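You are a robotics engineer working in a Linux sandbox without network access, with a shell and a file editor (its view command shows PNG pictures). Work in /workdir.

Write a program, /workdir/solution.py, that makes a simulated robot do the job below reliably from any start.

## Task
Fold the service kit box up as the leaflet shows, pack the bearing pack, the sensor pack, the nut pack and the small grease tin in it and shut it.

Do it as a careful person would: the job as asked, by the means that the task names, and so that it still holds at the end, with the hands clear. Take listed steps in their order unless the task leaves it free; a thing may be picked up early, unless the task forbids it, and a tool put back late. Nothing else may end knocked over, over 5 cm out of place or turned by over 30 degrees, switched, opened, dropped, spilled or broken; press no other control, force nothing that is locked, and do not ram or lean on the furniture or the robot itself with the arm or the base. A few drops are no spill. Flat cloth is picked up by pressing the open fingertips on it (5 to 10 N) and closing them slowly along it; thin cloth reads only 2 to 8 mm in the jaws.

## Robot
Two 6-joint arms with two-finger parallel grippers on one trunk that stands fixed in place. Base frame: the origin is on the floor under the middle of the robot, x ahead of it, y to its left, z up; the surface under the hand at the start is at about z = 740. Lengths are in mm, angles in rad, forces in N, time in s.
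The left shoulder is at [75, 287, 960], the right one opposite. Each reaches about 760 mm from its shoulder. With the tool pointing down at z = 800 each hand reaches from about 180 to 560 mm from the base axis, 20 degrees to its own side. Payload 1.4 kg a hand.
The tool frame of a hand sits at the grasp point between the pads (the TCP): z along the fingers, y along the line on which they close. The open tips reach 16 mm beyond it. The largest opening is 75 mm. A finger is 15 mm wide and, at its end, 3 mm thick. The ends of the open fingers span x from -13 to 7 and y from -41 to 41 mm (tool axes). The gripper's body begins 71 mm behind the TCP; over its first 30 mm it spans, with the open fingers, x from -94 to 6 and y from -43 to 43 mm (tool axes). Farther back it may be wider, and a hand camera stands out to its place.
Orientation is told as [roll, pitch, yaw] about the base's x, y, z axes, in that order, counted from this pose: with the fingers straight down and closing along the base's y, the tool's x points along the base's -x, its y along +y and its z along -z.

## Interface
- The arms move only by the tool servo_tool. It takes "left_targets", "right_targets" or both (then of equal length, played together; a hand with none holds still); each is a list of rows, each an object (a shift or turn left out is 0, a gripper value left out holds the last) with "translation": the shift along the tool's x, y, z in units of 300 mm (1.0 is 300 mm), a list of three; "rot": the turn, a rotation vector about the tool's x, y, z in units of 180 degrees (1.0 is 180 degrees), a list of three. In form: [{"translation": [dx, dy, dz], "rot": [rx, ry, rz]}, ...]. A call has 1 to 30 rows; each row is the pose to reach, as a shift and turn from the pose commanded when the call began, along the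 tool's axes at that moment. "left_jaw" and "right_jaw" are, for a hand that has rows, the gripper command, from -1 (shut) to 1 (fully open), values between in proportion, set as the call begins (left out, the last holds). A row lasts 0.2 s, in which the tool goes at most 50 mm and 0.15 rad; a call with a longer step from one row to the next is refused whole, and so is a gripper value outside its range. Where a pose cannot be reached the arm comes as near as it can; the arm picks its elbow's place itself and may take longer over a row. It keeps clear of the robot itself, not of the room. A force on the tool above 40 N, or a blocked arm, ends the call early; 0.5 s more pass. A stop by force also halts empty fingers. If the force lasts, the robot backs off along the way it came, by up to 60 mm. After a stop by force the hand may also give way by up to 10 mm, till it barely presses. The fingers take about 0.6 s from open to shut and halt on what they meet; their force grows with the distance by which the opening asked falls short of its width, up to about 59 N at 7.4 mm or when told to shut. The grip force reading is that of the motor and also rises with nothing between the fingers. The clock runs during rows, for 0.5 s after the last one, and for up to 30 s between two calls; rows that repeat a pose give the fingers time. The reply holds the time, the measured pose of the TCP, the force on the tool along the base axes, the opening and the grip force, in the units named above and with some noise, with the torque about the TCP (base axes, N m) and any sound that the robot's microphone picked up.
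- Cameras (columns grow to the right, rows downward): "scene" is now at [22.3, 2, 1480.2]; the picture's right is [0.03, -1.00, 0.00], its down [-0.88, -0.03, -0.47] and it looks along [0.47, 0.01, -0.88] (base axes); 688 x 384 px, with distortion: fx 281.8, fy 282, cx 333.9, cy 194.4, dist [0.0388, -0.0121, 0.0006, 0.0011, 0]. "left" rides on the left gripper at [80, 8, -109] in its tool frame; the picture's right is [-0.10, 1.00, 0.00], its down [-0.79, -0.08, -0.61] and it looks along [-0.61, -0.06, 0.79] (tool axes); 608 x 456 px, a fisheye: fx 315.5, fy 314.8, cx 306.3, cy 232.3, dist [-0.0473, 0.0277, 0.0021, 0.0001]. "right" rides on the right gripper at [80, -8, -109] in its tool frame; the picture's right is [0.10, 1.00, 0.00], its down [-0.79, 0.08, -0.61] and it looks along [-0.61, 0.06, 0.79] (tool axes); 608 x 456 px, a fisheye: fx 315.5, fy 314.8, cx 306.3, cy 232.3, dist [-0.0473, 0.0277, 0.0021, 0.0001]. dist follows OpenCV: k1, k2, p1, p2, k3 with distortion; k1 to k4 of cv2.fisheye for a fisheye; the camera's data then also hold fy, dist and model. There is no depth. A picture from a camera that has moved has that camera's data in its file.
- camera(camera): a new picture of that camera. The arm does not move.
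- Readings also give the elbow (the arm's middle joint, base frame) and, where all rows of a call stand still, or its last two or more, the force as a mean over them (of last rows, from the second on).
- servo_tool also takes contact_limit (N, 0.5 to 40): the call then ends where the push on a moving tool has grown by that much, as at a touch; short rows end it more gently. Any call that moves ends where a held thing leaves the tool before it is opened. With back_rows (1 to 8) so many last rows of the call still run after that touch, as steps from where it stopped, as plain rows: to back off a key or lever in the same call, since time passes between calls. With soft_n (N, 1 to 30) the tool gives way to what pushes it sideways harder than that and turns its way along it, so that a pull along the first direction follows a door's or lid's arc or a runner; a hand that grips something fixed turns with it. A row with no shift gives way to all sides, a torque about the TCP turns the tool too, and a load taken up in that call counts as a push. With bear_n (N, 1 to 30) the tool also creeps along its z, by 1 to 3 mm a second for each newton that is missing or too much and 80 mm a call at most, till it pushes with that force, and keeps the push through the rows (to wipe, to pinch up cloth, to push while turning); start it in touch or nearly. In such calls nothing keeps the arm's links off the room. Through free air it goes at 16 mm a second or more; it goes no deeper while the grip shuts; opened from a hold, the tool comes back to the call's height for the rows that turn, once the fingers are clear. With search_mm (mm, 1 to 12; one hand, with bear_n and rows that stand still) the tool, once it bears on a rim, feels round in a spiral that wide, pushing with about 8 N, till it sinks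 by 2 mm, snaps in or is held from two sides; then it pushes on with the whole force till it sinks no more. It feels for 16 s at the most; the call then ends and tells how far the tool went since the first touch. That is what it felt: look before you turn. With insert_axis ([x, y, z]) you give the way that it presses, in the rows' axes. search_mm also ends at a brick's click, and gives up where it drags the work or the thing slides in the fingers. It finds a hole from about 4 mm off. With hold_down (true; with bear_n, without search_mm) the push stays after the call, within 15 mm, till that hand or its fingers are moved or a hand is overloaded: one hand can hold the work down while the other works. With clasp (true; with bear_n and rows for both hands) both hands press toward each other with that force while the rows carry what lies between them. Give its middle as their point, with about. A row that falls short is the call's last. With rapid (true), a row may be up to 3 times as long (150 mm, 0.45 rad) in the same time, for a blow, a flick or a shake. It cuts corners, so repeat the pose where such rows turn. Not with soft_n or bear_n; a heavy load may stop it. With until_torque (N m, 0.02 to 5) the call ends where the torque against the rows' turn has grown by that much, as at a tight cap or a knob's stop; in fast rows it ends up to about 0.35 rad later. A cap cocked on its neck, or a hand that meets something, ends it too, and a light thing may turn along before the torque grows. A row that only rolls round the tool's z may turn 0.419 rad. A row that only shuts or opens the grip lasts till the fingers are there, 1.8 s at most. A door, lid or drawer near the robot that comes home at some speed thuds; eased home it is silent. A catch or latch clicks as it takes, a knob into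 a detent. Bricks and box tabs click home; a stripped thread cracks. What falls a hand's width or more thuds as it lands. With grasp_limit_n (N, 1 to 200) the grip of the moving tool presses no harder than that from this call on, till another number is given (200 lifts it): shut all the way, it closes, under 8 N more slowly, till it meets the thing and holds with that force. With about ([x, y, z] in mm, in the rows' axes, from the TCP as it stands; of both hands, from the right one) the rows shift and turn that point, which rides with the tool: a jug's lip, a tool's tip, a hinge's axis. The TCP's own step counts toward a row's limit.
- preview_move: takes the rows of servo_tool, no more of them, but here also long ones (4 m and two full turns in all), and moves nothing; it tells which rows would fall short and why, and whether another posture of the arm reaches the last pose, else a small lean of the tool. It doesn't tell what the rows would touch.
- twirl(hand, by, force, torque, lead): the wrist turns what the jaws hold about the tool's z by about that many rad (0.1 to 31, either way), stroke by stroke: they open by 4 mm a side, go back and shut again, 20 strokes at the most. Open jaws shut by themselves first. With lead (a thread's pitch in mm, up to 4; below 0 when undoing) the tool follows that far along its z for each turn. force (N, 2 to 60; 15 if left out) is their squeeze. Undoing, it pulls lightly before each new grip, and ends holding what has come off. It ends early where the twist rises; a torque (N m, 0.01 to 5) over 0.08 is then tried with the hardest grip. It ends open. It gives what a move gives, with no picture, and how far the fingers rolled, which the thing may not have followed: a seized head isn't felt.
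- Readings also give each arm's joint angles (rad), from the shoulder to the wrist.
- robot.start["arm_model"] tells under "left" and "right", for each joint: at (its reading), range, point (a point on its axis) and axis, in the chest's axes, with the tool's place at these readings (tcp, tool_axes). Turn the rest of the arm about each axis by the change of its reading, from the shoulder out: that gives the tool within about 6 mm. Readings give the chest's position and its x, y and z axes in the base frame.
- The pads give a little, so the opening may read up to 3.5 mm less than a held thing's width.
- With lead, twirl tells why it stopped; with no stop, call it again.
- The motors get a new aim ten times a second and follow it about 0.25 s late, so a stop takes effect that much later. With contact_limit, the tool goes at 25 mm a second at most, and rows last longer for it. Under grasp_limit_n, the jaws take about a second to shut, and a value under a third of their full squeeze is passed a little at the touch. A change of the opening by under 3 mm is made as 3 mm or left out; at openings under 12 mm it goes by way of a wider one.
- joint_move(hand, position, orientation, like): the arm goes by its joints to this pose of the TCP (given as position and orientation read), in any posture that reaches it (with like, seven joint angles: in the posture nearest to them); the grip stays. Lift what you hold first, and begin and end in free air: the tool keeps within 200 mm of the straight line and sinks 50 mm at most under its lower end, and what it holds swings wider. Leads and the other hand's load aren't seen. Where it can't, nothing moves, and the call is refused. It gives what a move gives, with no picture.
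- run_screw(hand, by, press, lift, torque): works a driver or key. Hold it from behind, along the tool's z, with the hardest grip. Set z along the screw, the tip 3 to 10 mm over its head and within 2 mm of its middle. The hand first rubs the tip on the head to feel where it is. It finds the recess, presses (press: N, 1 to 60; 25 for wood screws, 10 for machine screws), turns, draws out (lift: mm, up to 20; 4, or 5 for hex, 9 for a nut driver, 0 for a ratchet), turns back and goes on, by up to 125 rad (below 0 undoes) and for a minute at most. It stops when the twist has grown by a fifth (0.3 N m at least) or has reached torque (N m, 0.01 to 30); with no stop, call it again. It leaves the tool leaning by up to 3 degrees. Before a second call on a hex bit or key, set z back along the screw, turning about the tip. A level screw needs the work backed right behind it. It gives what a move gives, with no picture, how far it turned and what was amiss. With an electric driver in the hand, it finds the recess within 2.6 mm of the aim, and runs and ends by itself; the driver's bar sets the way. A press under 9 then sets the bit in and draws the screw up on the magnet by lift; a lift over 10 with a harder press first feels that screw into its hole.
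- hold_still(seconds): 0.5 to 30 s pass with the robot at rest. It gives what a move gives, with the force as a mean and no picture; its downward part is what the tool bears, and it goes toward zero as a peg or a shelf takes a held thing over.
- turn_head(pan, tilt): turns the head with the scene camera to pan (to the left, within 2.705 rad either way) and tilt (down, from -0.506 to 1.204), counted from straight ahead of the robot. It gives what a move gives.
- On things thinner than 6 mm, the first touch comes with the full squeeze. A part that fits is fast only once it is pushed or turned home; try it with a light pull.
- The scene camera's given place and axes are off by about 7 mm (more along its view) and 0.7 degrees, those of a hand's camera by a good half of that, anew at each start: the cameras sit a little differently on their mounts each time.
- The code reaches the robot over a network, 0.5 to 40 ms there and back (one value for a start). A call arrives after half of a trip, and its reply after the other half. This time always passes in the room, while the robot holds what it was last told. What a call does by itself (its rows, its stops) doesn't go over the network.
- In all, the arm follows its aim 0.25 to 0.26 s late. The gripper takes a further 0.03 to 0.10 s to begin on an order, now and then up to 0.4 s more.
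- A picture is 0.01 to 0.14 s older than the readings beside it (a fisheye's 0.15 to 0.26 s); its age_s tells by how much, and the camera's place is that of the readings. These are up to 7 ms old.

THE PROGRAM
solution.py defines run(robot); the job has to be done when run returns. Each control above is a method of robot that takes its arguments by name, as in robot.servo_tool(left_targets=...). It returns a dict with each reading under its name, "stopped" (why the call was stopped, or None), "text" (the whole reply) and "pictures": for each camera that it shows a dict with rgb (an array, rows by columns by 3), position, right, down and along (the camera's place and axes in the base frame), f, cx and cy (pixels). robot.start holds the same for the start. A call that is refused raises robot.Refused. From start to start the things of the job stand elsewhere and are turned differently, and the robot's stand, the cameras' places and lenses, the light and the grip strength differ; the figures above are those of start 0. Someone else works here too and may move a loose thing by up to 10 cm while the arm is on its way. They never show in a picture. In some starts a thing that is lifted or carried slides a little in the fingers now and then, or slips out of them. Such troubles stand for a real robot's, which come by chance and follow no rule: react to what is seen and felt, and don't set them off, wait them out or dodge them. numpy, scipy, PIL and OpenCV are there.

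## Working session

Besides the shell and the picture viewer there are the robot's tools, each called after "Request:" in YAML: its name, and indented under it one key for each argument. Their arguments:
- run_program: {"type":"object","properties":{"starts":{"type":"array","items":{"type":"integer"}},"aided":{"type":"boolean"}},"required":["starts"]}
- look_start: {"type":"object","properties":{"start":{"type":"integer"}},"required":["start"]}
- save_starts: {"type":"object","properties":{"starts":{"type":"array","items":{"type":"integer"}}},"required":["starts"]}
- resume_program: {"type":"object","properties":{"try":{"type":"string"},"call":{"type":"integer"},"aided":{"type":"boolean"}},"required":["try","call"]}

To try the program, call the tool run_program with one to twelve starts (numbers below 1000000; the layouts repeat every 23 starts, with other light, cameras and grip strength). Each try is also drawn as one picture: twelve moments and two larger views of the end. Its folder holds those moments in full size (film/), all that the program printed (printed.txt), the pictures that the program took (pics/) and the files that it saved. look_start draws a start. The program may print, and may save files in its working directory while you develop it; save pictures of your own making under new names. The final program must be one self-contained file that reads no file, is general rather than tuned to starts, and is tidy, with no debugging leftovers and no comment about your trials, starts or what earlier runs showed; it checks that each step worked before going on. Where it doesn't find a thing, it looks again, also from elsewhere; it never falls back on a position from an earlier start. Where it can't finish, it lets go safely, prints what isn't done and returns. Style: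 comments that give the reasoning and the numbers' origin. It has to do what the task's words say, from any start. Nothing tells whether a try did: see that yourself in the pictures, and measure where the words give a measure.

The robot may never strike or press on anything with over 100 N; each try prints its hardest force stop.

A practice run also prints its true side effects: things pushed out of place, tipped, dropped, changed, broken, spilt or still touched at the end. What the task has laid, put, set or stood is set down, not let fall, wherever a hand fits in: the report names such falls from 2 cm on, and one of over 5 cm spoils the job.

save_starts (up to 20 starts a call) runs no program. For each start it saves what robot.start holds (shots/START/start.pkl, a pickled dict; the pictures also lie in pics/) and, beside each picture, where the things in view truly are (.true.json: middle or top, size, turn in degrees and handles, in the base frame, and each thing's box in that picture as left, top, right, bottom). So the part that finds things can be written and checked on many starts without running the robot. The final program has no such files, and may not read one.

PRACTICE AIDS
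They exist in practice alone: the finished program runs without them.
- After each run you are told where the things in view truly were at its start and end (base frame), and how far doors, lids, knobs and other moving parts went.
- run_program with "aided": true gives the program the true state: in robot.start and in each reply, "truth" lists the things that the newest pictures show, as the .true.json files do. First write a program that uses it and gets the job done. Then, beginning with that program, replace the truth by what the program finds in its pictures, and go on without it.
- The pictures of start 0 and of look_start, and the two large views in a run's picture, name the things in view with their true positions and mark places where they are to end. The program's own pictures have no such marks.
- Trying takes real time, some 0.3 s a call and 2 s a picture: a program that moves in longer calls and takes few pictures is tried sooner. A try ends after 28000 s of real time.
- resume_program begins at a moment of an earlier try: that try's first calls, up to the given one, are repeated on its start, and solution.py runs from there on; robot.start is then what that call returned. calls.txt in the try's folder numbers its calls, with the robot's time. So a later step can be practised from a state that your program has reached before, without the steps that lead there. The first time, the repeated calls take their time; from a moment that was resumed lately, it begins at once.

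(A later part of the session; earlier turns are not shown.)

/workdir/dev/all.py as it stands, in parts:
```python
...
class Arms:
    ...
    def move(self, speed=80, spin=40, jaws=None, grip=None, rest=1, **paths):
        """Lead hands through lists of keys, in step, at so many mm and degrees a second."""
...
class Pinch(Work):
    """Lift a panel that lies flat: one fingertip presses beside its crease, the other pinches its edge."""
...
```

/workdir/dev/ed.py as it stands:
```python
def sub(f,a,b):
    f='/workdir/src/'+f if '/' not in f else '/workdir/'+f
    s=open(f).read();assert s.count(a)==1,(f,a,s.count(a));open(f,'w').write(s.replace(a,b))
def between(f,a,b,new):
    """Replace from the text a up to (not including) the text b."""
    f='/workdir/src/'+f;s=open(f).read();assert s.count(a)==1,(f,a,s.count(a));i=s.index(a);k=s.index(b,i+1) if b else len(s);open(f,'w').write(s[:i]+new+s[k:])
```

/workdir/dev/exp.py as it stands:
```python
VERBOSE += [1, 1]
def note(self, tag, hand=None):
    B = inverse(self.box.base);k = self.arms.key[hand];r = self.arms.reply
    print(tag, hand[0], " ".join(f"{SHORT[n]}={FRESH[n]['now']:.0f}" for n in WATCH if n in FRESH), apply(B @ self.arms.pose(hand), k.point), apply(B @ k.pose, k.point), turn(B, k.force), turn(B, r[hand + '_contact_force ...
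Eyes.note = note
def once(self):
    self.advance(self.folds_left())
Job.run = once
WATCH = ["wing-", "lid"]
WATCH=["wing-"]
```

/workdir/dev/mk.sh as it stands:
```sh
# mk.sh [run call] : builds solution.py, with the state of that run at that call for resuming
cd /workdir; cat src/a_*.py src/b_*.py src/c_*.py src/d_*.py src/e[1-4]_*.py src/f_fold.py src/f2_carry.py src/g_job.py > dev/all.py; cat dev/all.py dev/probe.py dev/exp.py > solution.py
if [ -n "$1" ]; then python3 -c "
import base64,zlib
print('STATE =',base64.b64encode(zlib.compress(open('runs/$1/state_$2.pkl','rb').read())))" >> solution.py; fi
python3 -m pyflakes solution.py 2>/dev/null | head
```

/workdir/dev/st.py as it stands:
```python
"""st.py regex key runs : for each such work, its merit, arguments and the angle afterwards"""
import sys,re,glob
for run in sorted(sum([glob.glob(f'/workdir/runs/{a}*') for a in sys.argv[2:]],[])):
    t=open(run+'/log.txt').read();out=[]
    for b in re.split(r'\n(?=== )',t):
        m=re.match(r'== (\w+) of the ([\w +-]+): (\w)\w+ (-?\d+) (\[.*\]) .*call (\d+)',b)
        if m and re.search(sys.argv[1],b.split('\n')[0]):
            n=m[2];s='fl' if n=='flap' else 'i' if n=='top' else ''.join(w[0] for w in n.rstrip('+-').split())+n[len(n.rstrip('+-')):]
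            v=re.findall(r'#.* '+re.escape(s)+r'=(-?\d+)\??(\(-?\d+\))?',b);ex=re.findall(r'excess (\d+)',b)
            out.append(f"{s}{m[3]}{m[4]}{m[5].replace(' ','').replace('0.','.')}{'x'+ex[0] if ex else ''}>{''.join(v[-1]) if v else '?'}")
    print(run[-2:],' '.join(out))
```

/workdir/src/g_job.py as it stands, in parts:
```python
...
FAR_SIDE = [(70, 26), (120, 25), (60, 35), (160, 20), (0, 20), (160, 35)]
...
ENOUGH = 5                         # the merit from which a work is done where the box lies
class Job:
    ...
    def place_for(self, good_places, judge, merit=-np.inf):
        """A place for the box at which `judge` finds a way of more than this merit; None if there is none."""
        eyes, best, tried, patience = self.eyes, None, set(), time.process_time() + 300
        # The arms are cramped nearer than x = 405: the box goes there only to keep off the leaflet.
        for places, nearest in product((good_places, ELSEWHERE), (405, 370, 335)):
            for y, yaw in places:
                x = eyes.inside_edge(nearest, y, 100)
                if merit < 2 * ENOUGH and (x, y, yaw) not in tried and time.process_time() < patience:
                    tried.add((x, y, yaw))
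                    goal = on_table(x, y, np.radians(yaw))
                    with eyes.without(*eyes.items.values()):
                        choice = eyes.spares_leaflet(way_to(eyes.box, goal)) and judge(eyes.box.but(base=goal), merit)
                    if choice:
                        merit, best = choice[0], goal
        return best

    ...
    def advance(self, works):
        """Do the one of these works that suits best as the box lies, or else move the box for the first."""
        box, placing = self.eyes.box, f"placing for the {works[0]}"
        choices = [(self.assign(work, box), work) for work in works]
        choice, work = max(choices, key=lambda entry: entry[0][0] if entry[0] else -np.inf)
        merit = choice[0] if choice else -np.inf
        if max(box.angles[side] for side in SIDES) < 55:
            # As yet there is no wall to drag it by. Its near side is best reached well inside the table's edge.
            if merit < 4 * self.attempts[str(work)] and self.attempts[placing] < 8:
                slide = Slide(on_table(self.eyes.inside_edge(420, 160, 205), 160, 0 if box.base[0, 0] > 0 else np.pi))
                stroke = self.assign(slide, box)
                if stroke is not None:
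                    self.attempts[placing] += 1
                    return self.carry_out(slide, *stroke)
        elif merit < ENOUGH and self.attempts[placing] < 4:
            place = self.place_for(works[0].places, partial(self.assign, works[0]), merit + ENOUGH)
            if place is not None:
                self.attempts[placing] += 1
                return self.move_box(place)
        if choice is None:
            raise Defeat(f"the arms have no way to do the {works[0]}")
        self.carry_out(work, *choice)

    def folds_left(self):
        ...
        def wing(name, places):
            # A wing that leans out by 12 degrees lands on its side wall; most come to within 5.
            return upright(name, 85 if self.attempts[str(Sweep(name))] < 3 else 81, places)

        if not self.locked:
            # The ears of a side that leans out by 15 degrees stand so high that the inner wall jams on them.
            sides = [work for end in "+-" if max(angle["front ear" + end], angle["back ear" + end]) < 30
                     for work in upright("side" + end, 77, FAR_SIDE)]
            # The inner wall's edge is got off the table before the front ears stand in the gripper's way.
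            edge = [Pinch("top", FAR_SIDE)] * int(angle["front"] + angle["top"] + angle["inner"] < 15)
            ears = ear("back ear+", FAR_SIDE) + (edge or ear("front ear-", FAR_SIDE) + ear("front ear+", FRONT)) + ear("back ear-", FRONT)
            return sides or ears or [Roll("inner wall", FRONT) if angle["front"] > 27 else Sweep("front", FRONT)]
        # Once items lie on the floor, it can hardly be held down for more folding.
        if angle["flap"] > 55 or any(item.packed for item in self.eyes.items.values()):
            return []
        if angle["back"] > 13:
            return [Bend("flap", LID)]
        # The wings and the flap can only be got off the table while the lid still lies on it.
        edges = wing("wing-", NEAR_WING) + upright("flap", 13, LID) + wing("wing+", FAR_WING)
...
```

```bash
cd /workdir && grep "^==" -A2 runs/103_start58/log.txt | grep -v "^--" | cut -c1-170 | head -70; python3 dev/st.py "pinch of the top" 103
```

```text
== pinch of the side-: left 18 [-47, -1, 0, 33] None call 15
excess 7
held 70s call 32 s-=36 | l [-87.7  47.3   2.2] want [-86.5  46.8   1.5] F [-2.   0.7 23.1] w 47.2 14.7
== pinch of the side-: left 17 [0, -1, 0, 28] None call 36
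excess 3
held 107s call 52 s-=49 | l [-88.8   0.8   3. ] want [-86.5  -0.    1.5] F [-2.1 -0.3 19.5] w 45.9 8.3
== sweep of the side-: left 34 [47, [0.1, 0.2, -1.0]] (50, -158) call 56
  #15 r 172s 113/116 d[-0.3  1.2  0.1] e[7 -1 -0] s-=83?(85)
  #16 l 172s 59/59 d[ 1.  -0.6  0.2] e[7 -1 -0] s-=83(85)
== pinch of the side+: left 14 [47, -1, 0, 38] None call 89
held 208s call 101 s+=42 | l [78.3 49.  -5.1] want [86.5 46.8  1.5] F [ 2.   1.2 21.5] w 47.5 9.6
  #18 l 212s 48/49 d[2.  0.8 0.4] e[7 -2 0] s+=18?(20)
== carry bearing pack: right z [ 0.   0.3 -1. ] [ 319.8 -141.1] -> [ 360. -200.  740.] call 105
grasp 238s call 112  | r [-173.6 -321.5    3.3] want [-172.  -321.5    3.6] F [-1.  -0.7  1. ] w 39.9 8.1
== carry nut pack: right z [ 0.  -0.3 -1. ] [ 496.4 -109.1] -> [ 520. -200.  740.] call 122
grasp 261s call 129  | r [  14.2 -323.3    3.3] want [  14.8 -322.9    3.6] F [-0.2 -0.5  1.6] w 39.3 12.3
== drag of the box: left 45 ['side-', 0, -1, 0, 1] None call 139
== sweep of the side+: left 29 [47, [-0.0, -0.5, -0.9]] (0, -35) call 154
  #28 r 369s 84/96 d[-1.3  2.3  0.1] e[9 -1 -0] s+=85?(82)
  #29 l 369s 85/87 d[ 0.4 -1.9 -0.6] e[8 -1 -0] s+=81(82)
== pinch of the top: right 27 [-57, -1, 0, 28] None call 188
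held 406s call 205 t=16 i=18 | r [ -58.6 -118.6    4.2] want [ -57.  -122.5    1.4] F [-1.3 -2.6 28. ] w 59.4 8.0
  #31 r 411s 57/66 d[ 1.2 -1.7 -0.9] e[6 -0 0] i=14?(5)
== pinch of the top: right 21 [-57, -1, 0, 23] None call 209
  #33 r 417s 113/132 d[-1.4  1.6 -0. ] e[8 -0 -0] i=12(5)
excess 0
== pinch of the top: right 26 [-57, -1, 0, 28] None call 230
  #36 r 461s 111/130 d[-1.5  0.7  0.3] e[8 -0 -0] i=13(6)
excess 2
== twist of the front ear-: right 32 [150, -1, 0, 89] (0, 170) call 252
  #39 l 504s 105/107 d[-0.8  0.1  0.5] e[8 -0 -0] i=17(10)
held 542s call 267 s-=88 fe-=148 | r [-68.3 -34.   23.8] want [-70.6 -36.3  23.4] F [ 1.2  0.3 -1.2] w 2.0 52.3
== twist of the back ear+: left 19 [150, 1, -12, 80] (-50, -102) call 275
  #44 r 557s 141/146 d[-0.3 -0.1  1. ] e[8 -0 -0] i=17(10)
  #45 l 566s 58/60 d[0.9 0.8 0.2] e[8 -1 -0] i=17(10)
== drag of the box: left 45 ['side-', 0, -1, 0, 1] None call 295
  #48 l 613s 61/62 d[ 0.4 -0.3 -0.1] e[8 -1 -0] i=16(10)
  #49 l 631s 83/85 d[ 0.6  3.3 -0.4] e[8 -1 1] i=16(10)
== twist of the back ear-: left 32 [150, -1, 0, 89] (0, -102) call 311
  #50 r 646s 125/134 d[ 3.3 -0.7  0.1] e[6 0 1] i=16(10)
  #51 l 659s 77/81 d[-3.  -0.1 -0.3] e[7 -0 1] i=16(10)
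== twist of the front ear+: right 18 [150, 1, -12, 89] (-50, 102) call 337
held 738s call 354 s+=89 fe+=150 | r [ 67.3 -29.9  23.3] want [ 67.1 -30.2  23.4] F [-0.8 -0.9 -0.7] w 2.0 52.9
  #56 l 747s 103/104 d[-0.4  0.1 -0.3] e[8 -0 1] fe+=86?(87)
50 il24[0,-1,-15,38]x1>17(14)
58 ir27[-57,-1,0,28]>13(5) ir21[-57,-1,0,23]x0>14(6) ir26[-57,-1,0,28]x2>18(10)
60 ir28[-57,-1,0,28]>14(8) ir25[-57,-1,0,33]>20(18)
61 ir25[-57,-1,0,28]>17(7) ir15[0,-1,-15,38]>29(19)
62 il34[-57,-1,0,38]>23(18)
63 il34[-57,-1,0,38]>21(19)
64 il12[0,-1,0,28]x0>14(7) il9[0,-1,0,28]x2>17(12) ir25[-57,-1,0,33]x1>26(22)
65 il33[-57,-1,0,38]>12(15) il34[-57,-1,0,38]>45(30)
66 ir23[0,-1,-15,38]x4>25(16)
67 ir37[-57,-1,0,38]>24(20)
68 ir24[-57,-1,0,28]x1>16(6) ir24[-57,-1,0,28]x2>19(12) ir14[0,-1,-15,38]x1>27(26)
76 il35[57,1,0,38]>24(15)
```

```bash
cd /workdir/dev && cat > _e.py <<'EOF'
from ed import *
sub('g_job.py', '''            # The inner wall's edge is got off the table before the front ears stand in the gripper's way.
            edge = [Pinch("top", FAR_SIDE)] * int(angle["front"] + angle["top"] + angle["inner"] < 15)
''', '''            # The inner wall's edge is got off the table before the front ears stand in the gripper's way. A finger
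            # needs it 8 degrees up, but so small an angle may be read up to 10 degrees too high.
            least = 8 if max(angle["front ear+"], angle["front ear-"]) > 30 else max(21 - self.attempts[str(Pinch("top"))], 15)
            edge = [Pinch("top", FAR_SIDE)] * int(angle["front"] + angle["top"] + angle["inner"] < least)
''')
sub('g_job.py', 'if merit < 2 * ENOUGH and (x, y, yaw) not in tried', 'if (best is None or merit < 2 * ENOUGH) and (x, y, yaw) not in tried')
sub('g_job.py', '''        elif merit < ENOUGH and self.attempts[placing] < 4:
''', '''        elif merit < ENOUGH * max(2 * self.attempts[str(work)] - 1, 1) and self.attempts[placing] < 4:
            # The oftener a work has failed, the more is a better place worth the move.
''')
EOF
python3 _e.py; cd ..; sh dev/mk.sh 103_start67 571
```

```text
(no output)
```

Request:
resume_program:
  try: "103_start67"
  call: 571
  aided: true

```text
start 67: the program ran to its end; ended at 1266 s after 54 calls; force stops 0; side effects: none; picture: runs/107_start67/film.png
truly, at the start (base frame, mm): service kit box middle [475.0, 178.0, 741.0], turned 24.0 degrees; bearing pack middle [467.0, -138.0, 749.0], turned 98.0 degrees; service kit box inside top [474.0, 180.0, 743.0], turned 24.0 degrees; sensor pack middle [393.0, -57.0, 749.0], turned -172.0 degrees; nut pack middle [622.0, -143.0, 749.0], turned -45.0 degrees; small grease tin middle [400.0, -294.0, 749.0], turned -101.0 degrees; service kit box left side middle [368.0, 131.0, 741.0], turned to 0.0 degrees (shut 90.0, open 0.0); service kit box left back ear middle [327.0, 224.0, 741.0], turned to 0.0 degrees (shut 90.0, open 0.0); service kit box left front ear middle [410.0, 37.0, 741.0], turned to -0.0 degrees (shut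 90.0, open 0.0); service kit box left lid wing middle [295.0, 320.0, 741.0], turned to 0.0 degrees (shut 90.0, open 0.0); service kit box back wall middle [433.0, 272.0, 741.0], turned to -0.0 degrees (shut 90.0, open 0.0); service kit box front wall middle [517.0, 85.0, 741.0], turned to -0.0 degrees (shut 90.0, open 0.0); service kit box wall top middle [528.0, 59.0, 741.0], turned to -0.0 degrees (shut 90.0, open 0.0); service kit box lid middle [394.0, 360.0, 741.0], turned to -0.0 degrees (shut 90.0, open 0.0); service kit box inner wall middle [540.0, 33.0, 741.0], turned to -0.0 degrees (shut 90.0, open 0.0); service kit box right side middle [582.0, 226.0, 741.0], turned to -0.0 degrees (shut 90.0, open 0.0)
truly, at the end (base frame, mm): service kit box middle [399.0, -7.0, 742.0], turned 2.0 degrees; bearing pack middle [489.0, -202.0, 749.0], turned 90.0 degrees; service kit box inside top [399.0, -6.0, 743.0], turned 2.0 degrees; sensor pack middle [396.0, -200.0, 749.0], turned 91.0 degrees; service kit box right back ear middle [461.0, 69.0, 768.0], turned to 87.4 degrees (shut 90.0, open 0.0); service kit box back wall middle [397.0, 95.0, 742.0], turned to -0.0 degrees (shut 90.0, open 0.0); service kit box left lid wing middle [309.0, 193.0, 761.0], turned to 96.2 degrees (shut 90.0, open 0.0); service kit box right lid wing middle [481.0, 197.0, 761.0], turned to 90.5 degrees (shut 90.0, open 0.0); service kit box left back ear middle [334.0, 66.0, 768.0], turned to 86.8 degrees (shut 90.0, open 0.0); service kit box lid middle [394.0, 192.0, 741.0], turned to 0.0 degrees (shut 90.0, open 0.0); service kit box right side middle [491.0, -5.0, 767.0], turned to 88.7 degrees (shut 90.0, open 0.0); service kit box lid flap middle [392.0, 283.0, 748.0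], turned to 17.6 degrees (shut 90.0, open 0.0); service kit box left side middle [307.0, -10.0, 767.0], turned to 88.8 degrees (shut 90.0, open 0.0); service kit box wall top middle [401.0, -81.0, 793.0], turned to 78.3 degrees (shut 90.0, open 0.0); service kit box inner wall middle [401.0, -77.0, 769.0], turned to 100.7 degrees (shut 90.0, open 0.0); service kit box front wall middle [402.0, -84.0, 767.0], turned to 89.6 degrees (shut 90.0, open 0.0)
truly, parts that move: service kit box left side turns from 90 (shut) to 0 (open) degrees: 0 at the start, 0 to 143.7 on the way, 88.8 at the end; service kit box left back ear turns from 90 (shut) to 0 (open) degrees: 0 at the start, -16.8 to 149.6 on the way, 86.8 at the end; service kit box left front ear turns from 90 (shut) to 0 (open) degrees: -0 at the start, -16.6 to 150.2 on the way, 89.6 at the end; service kit box left lid wing turns from 90 (shut) to 0 (open) degrees: 0 at the start, 0 to 160.5 on the way, 96.2 at the end; service kit box back wall turns from 90 (shut) to 0 (open) degrees: -0 at the start, -3.2 to 1 on the way, -0 at the end; service kit box front wall turns from 90 (shut) to 0 (open) degrees: -0 at the start, -0.3 to 90.6 on the way, 89.6 at the end; service kit box wall top turns from 90 (shut) to 0 (open) degrees: -0 at the start, -0.4 to 80.1 on the way, 78.3 at the end; service kit box lid turns from 90 (shut) to 0 (open) degrees: -0 at the start, -0.2 to 2.4 on the way, 0 at the end
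DONE
end call 625 1266s real 108s cpu 29s
```

```bash
cd /workdir && grep "^==\|steer" runs/107*/log.txt | cut -c1-200 | head -60; tail -3 runs/107*/log.txt | cut -c1-300
```

```text
== sweep of the wing-: left 24 [-37, [0.1, -0.2, -1.0]] (40, 160) call 571
steer 3.9 [0. 0.] lag [-13.3  -0. ] give [9.6 0. ] l w-=94 [-86.7 234.2  36.8] [-99.7 234.3  34.1] [ 4.   0.  -0.2] [-2.2 -0.1 -0.4] 0.0
steer 4.2 [-1.  0.] lag [-12.6  -1.1] give [9.2 0.2] l w-=106 [-80.3 233.9  35. ] [-92.8 235.   32.2] [ 3.2  0.  -0. ] [-2.2  0.5  1. ] 0.0
steer 4.5 [-1.9  0. ] lag [-8.1 -1.9] give [8.4 1.2] l w-=110 [-79.3 233.8  31.3] [-87.7 235.6  30. ] [ 2.6  0.  -0.3] [-2.9 -0.1  0.4] 0.0
steer 4.8 [-2.6  0. ] lag [-2.6 -1.4] give [7.1 3.4] l w-=110 [-80.6 234.7  28.2] [-83.5 236.1  27.7] [ 2.1  0.  -0.6] [-3.9 -0.7  0.9] 0.0
steer 4.8 [-2.9  0. ] lag [2.3 3.1] give [5.6 4.9] l w-=108 [-82.5 235.8  24.9] [-79.1 236.1  26.7] [ 1.7  0.  -0.9] [-3.6 -0.3  1.3] 0.0
steer 4.8 [-2.6  0.2] lag [4.5 6.3] give [4.1 6.5] l w-=110 [-82.3 236.1  22.5] [-74.9 236.1  24.9] [ 1.9  0.  -1.2] [-3.9  0.7  3. ] 0.0
steer 4.8 [-1.8  0.8] lag [4.1 6. ] give [4.1 6.5] l w-=110 [-81.8 236.2  22.6] [-74.9 236.1  24.9] [ 2.9  0.  -1.1] [-5.   0.2  2.7] 0.0
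steer 4.8 [-1.1  1.5] lag [3.6 5.5] give [4.1 6.5] l w-=111 [-81.1 236.3  22.6] [-74.9 236.1  24.9] [ 3.8  0.  -1. ] [-4.3  0.9  1.4] 0.0
steer 4.8 [-0.5  2.1] lag [2.6 4.4] give [4.1 6.5] l w-=114 [-79.6 236.1  22.9] [-74.9 236.1  24.9] [ 4.7  0.  -0.9] [-6.9  0.3  0. ] 0.0
steer 4.8 [-0.1  1. ] lag [3.1 4.8] give [2.7 8. ] l w-=125 [-76.8 236.4  21.3] [-71.1 236.1  22.4] [ 4.   0.  -2.7] [-5.4  0.2  2.7] 0.0
steer 4.8 [0.7 1.4] lag [1.6 3.9] give [2.7 8. ] l w-=129 [-75.  236.5  20.9] [-71.1 236.1  22.4] [ 4.9  0.  -3. ] [-5.2  0.3  1.5] 0.0
steer 4.8 [0.5 0.7] lag [0.1 4.2] give [1.6 9.2] l w-=145 [-71.3 236.   17. ] [-67.8 236.1  19.3] [ 3.6  0.  -3.9] [-5.3 -0.3  2. ] 0.0
steer 4.8 [0.2 0.4] lag [-0.6  5.1] give [0.9 9.9] l w-=159 [-69.5 235.8  12.9] [-65.1 236.1  15.6] [ 2.5  0.  -4.3] [-4.   1.4  3.6] 0.0
steer 4.8 [-0.2  0.8] lag [-1.2  4.6] give [0.9 9.9] l w-=160 [-68.8 236.1  12.6] [-65.1 236.1  15.6] [ 2.6  0.  -3.8] [-2.  -0.9  3.7] 0.0
steer 4.8 [-1.1  1.1] lag [-1.2  4.5] give [0.9 9.9] l w-=160 [-68.7 236.1  12.6] [-65.1 236.1  15.6] [ 2.6  0.  -2.9] [-2.9  0.8  3.1] 0.0
steer 4.8 [-1.9  1.4] lag [-1.3  4.4] give [0.9 9.9] l w-=160 [-68.6 236.1  12.6] [-65.1 236.1  15.6] [ 2.5  0.  -2. ] [-2.6 -0.3  3.9] 0.0
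step 21 l w-=96 [-103.9  244.3   87.8] [-106.4  246.9   87.2] [0. 0. 0.] [ 0.8  0.2 -0.5] 0.0
  #3 r 1266s 58/58 d[-1.8  1.3 -0.1] e[7 5 -0] be+=88?(87) be-=87?(87) w-=98?(96)
  #4 l 1266s 98/112 d[1.7 0.  0.5] e[7 5 -0] be+=88(87) be-=87(87) w-=98(96)
```

```bash
cd /workdir && echo 'STOP_AT = None' > dev/exp.py; sh dev/mk.sh; cp -r src keep/src_108; df -h /workdir | tail -1
```

```text
/dev/vda        252G  7.1G   75G   9% /
```

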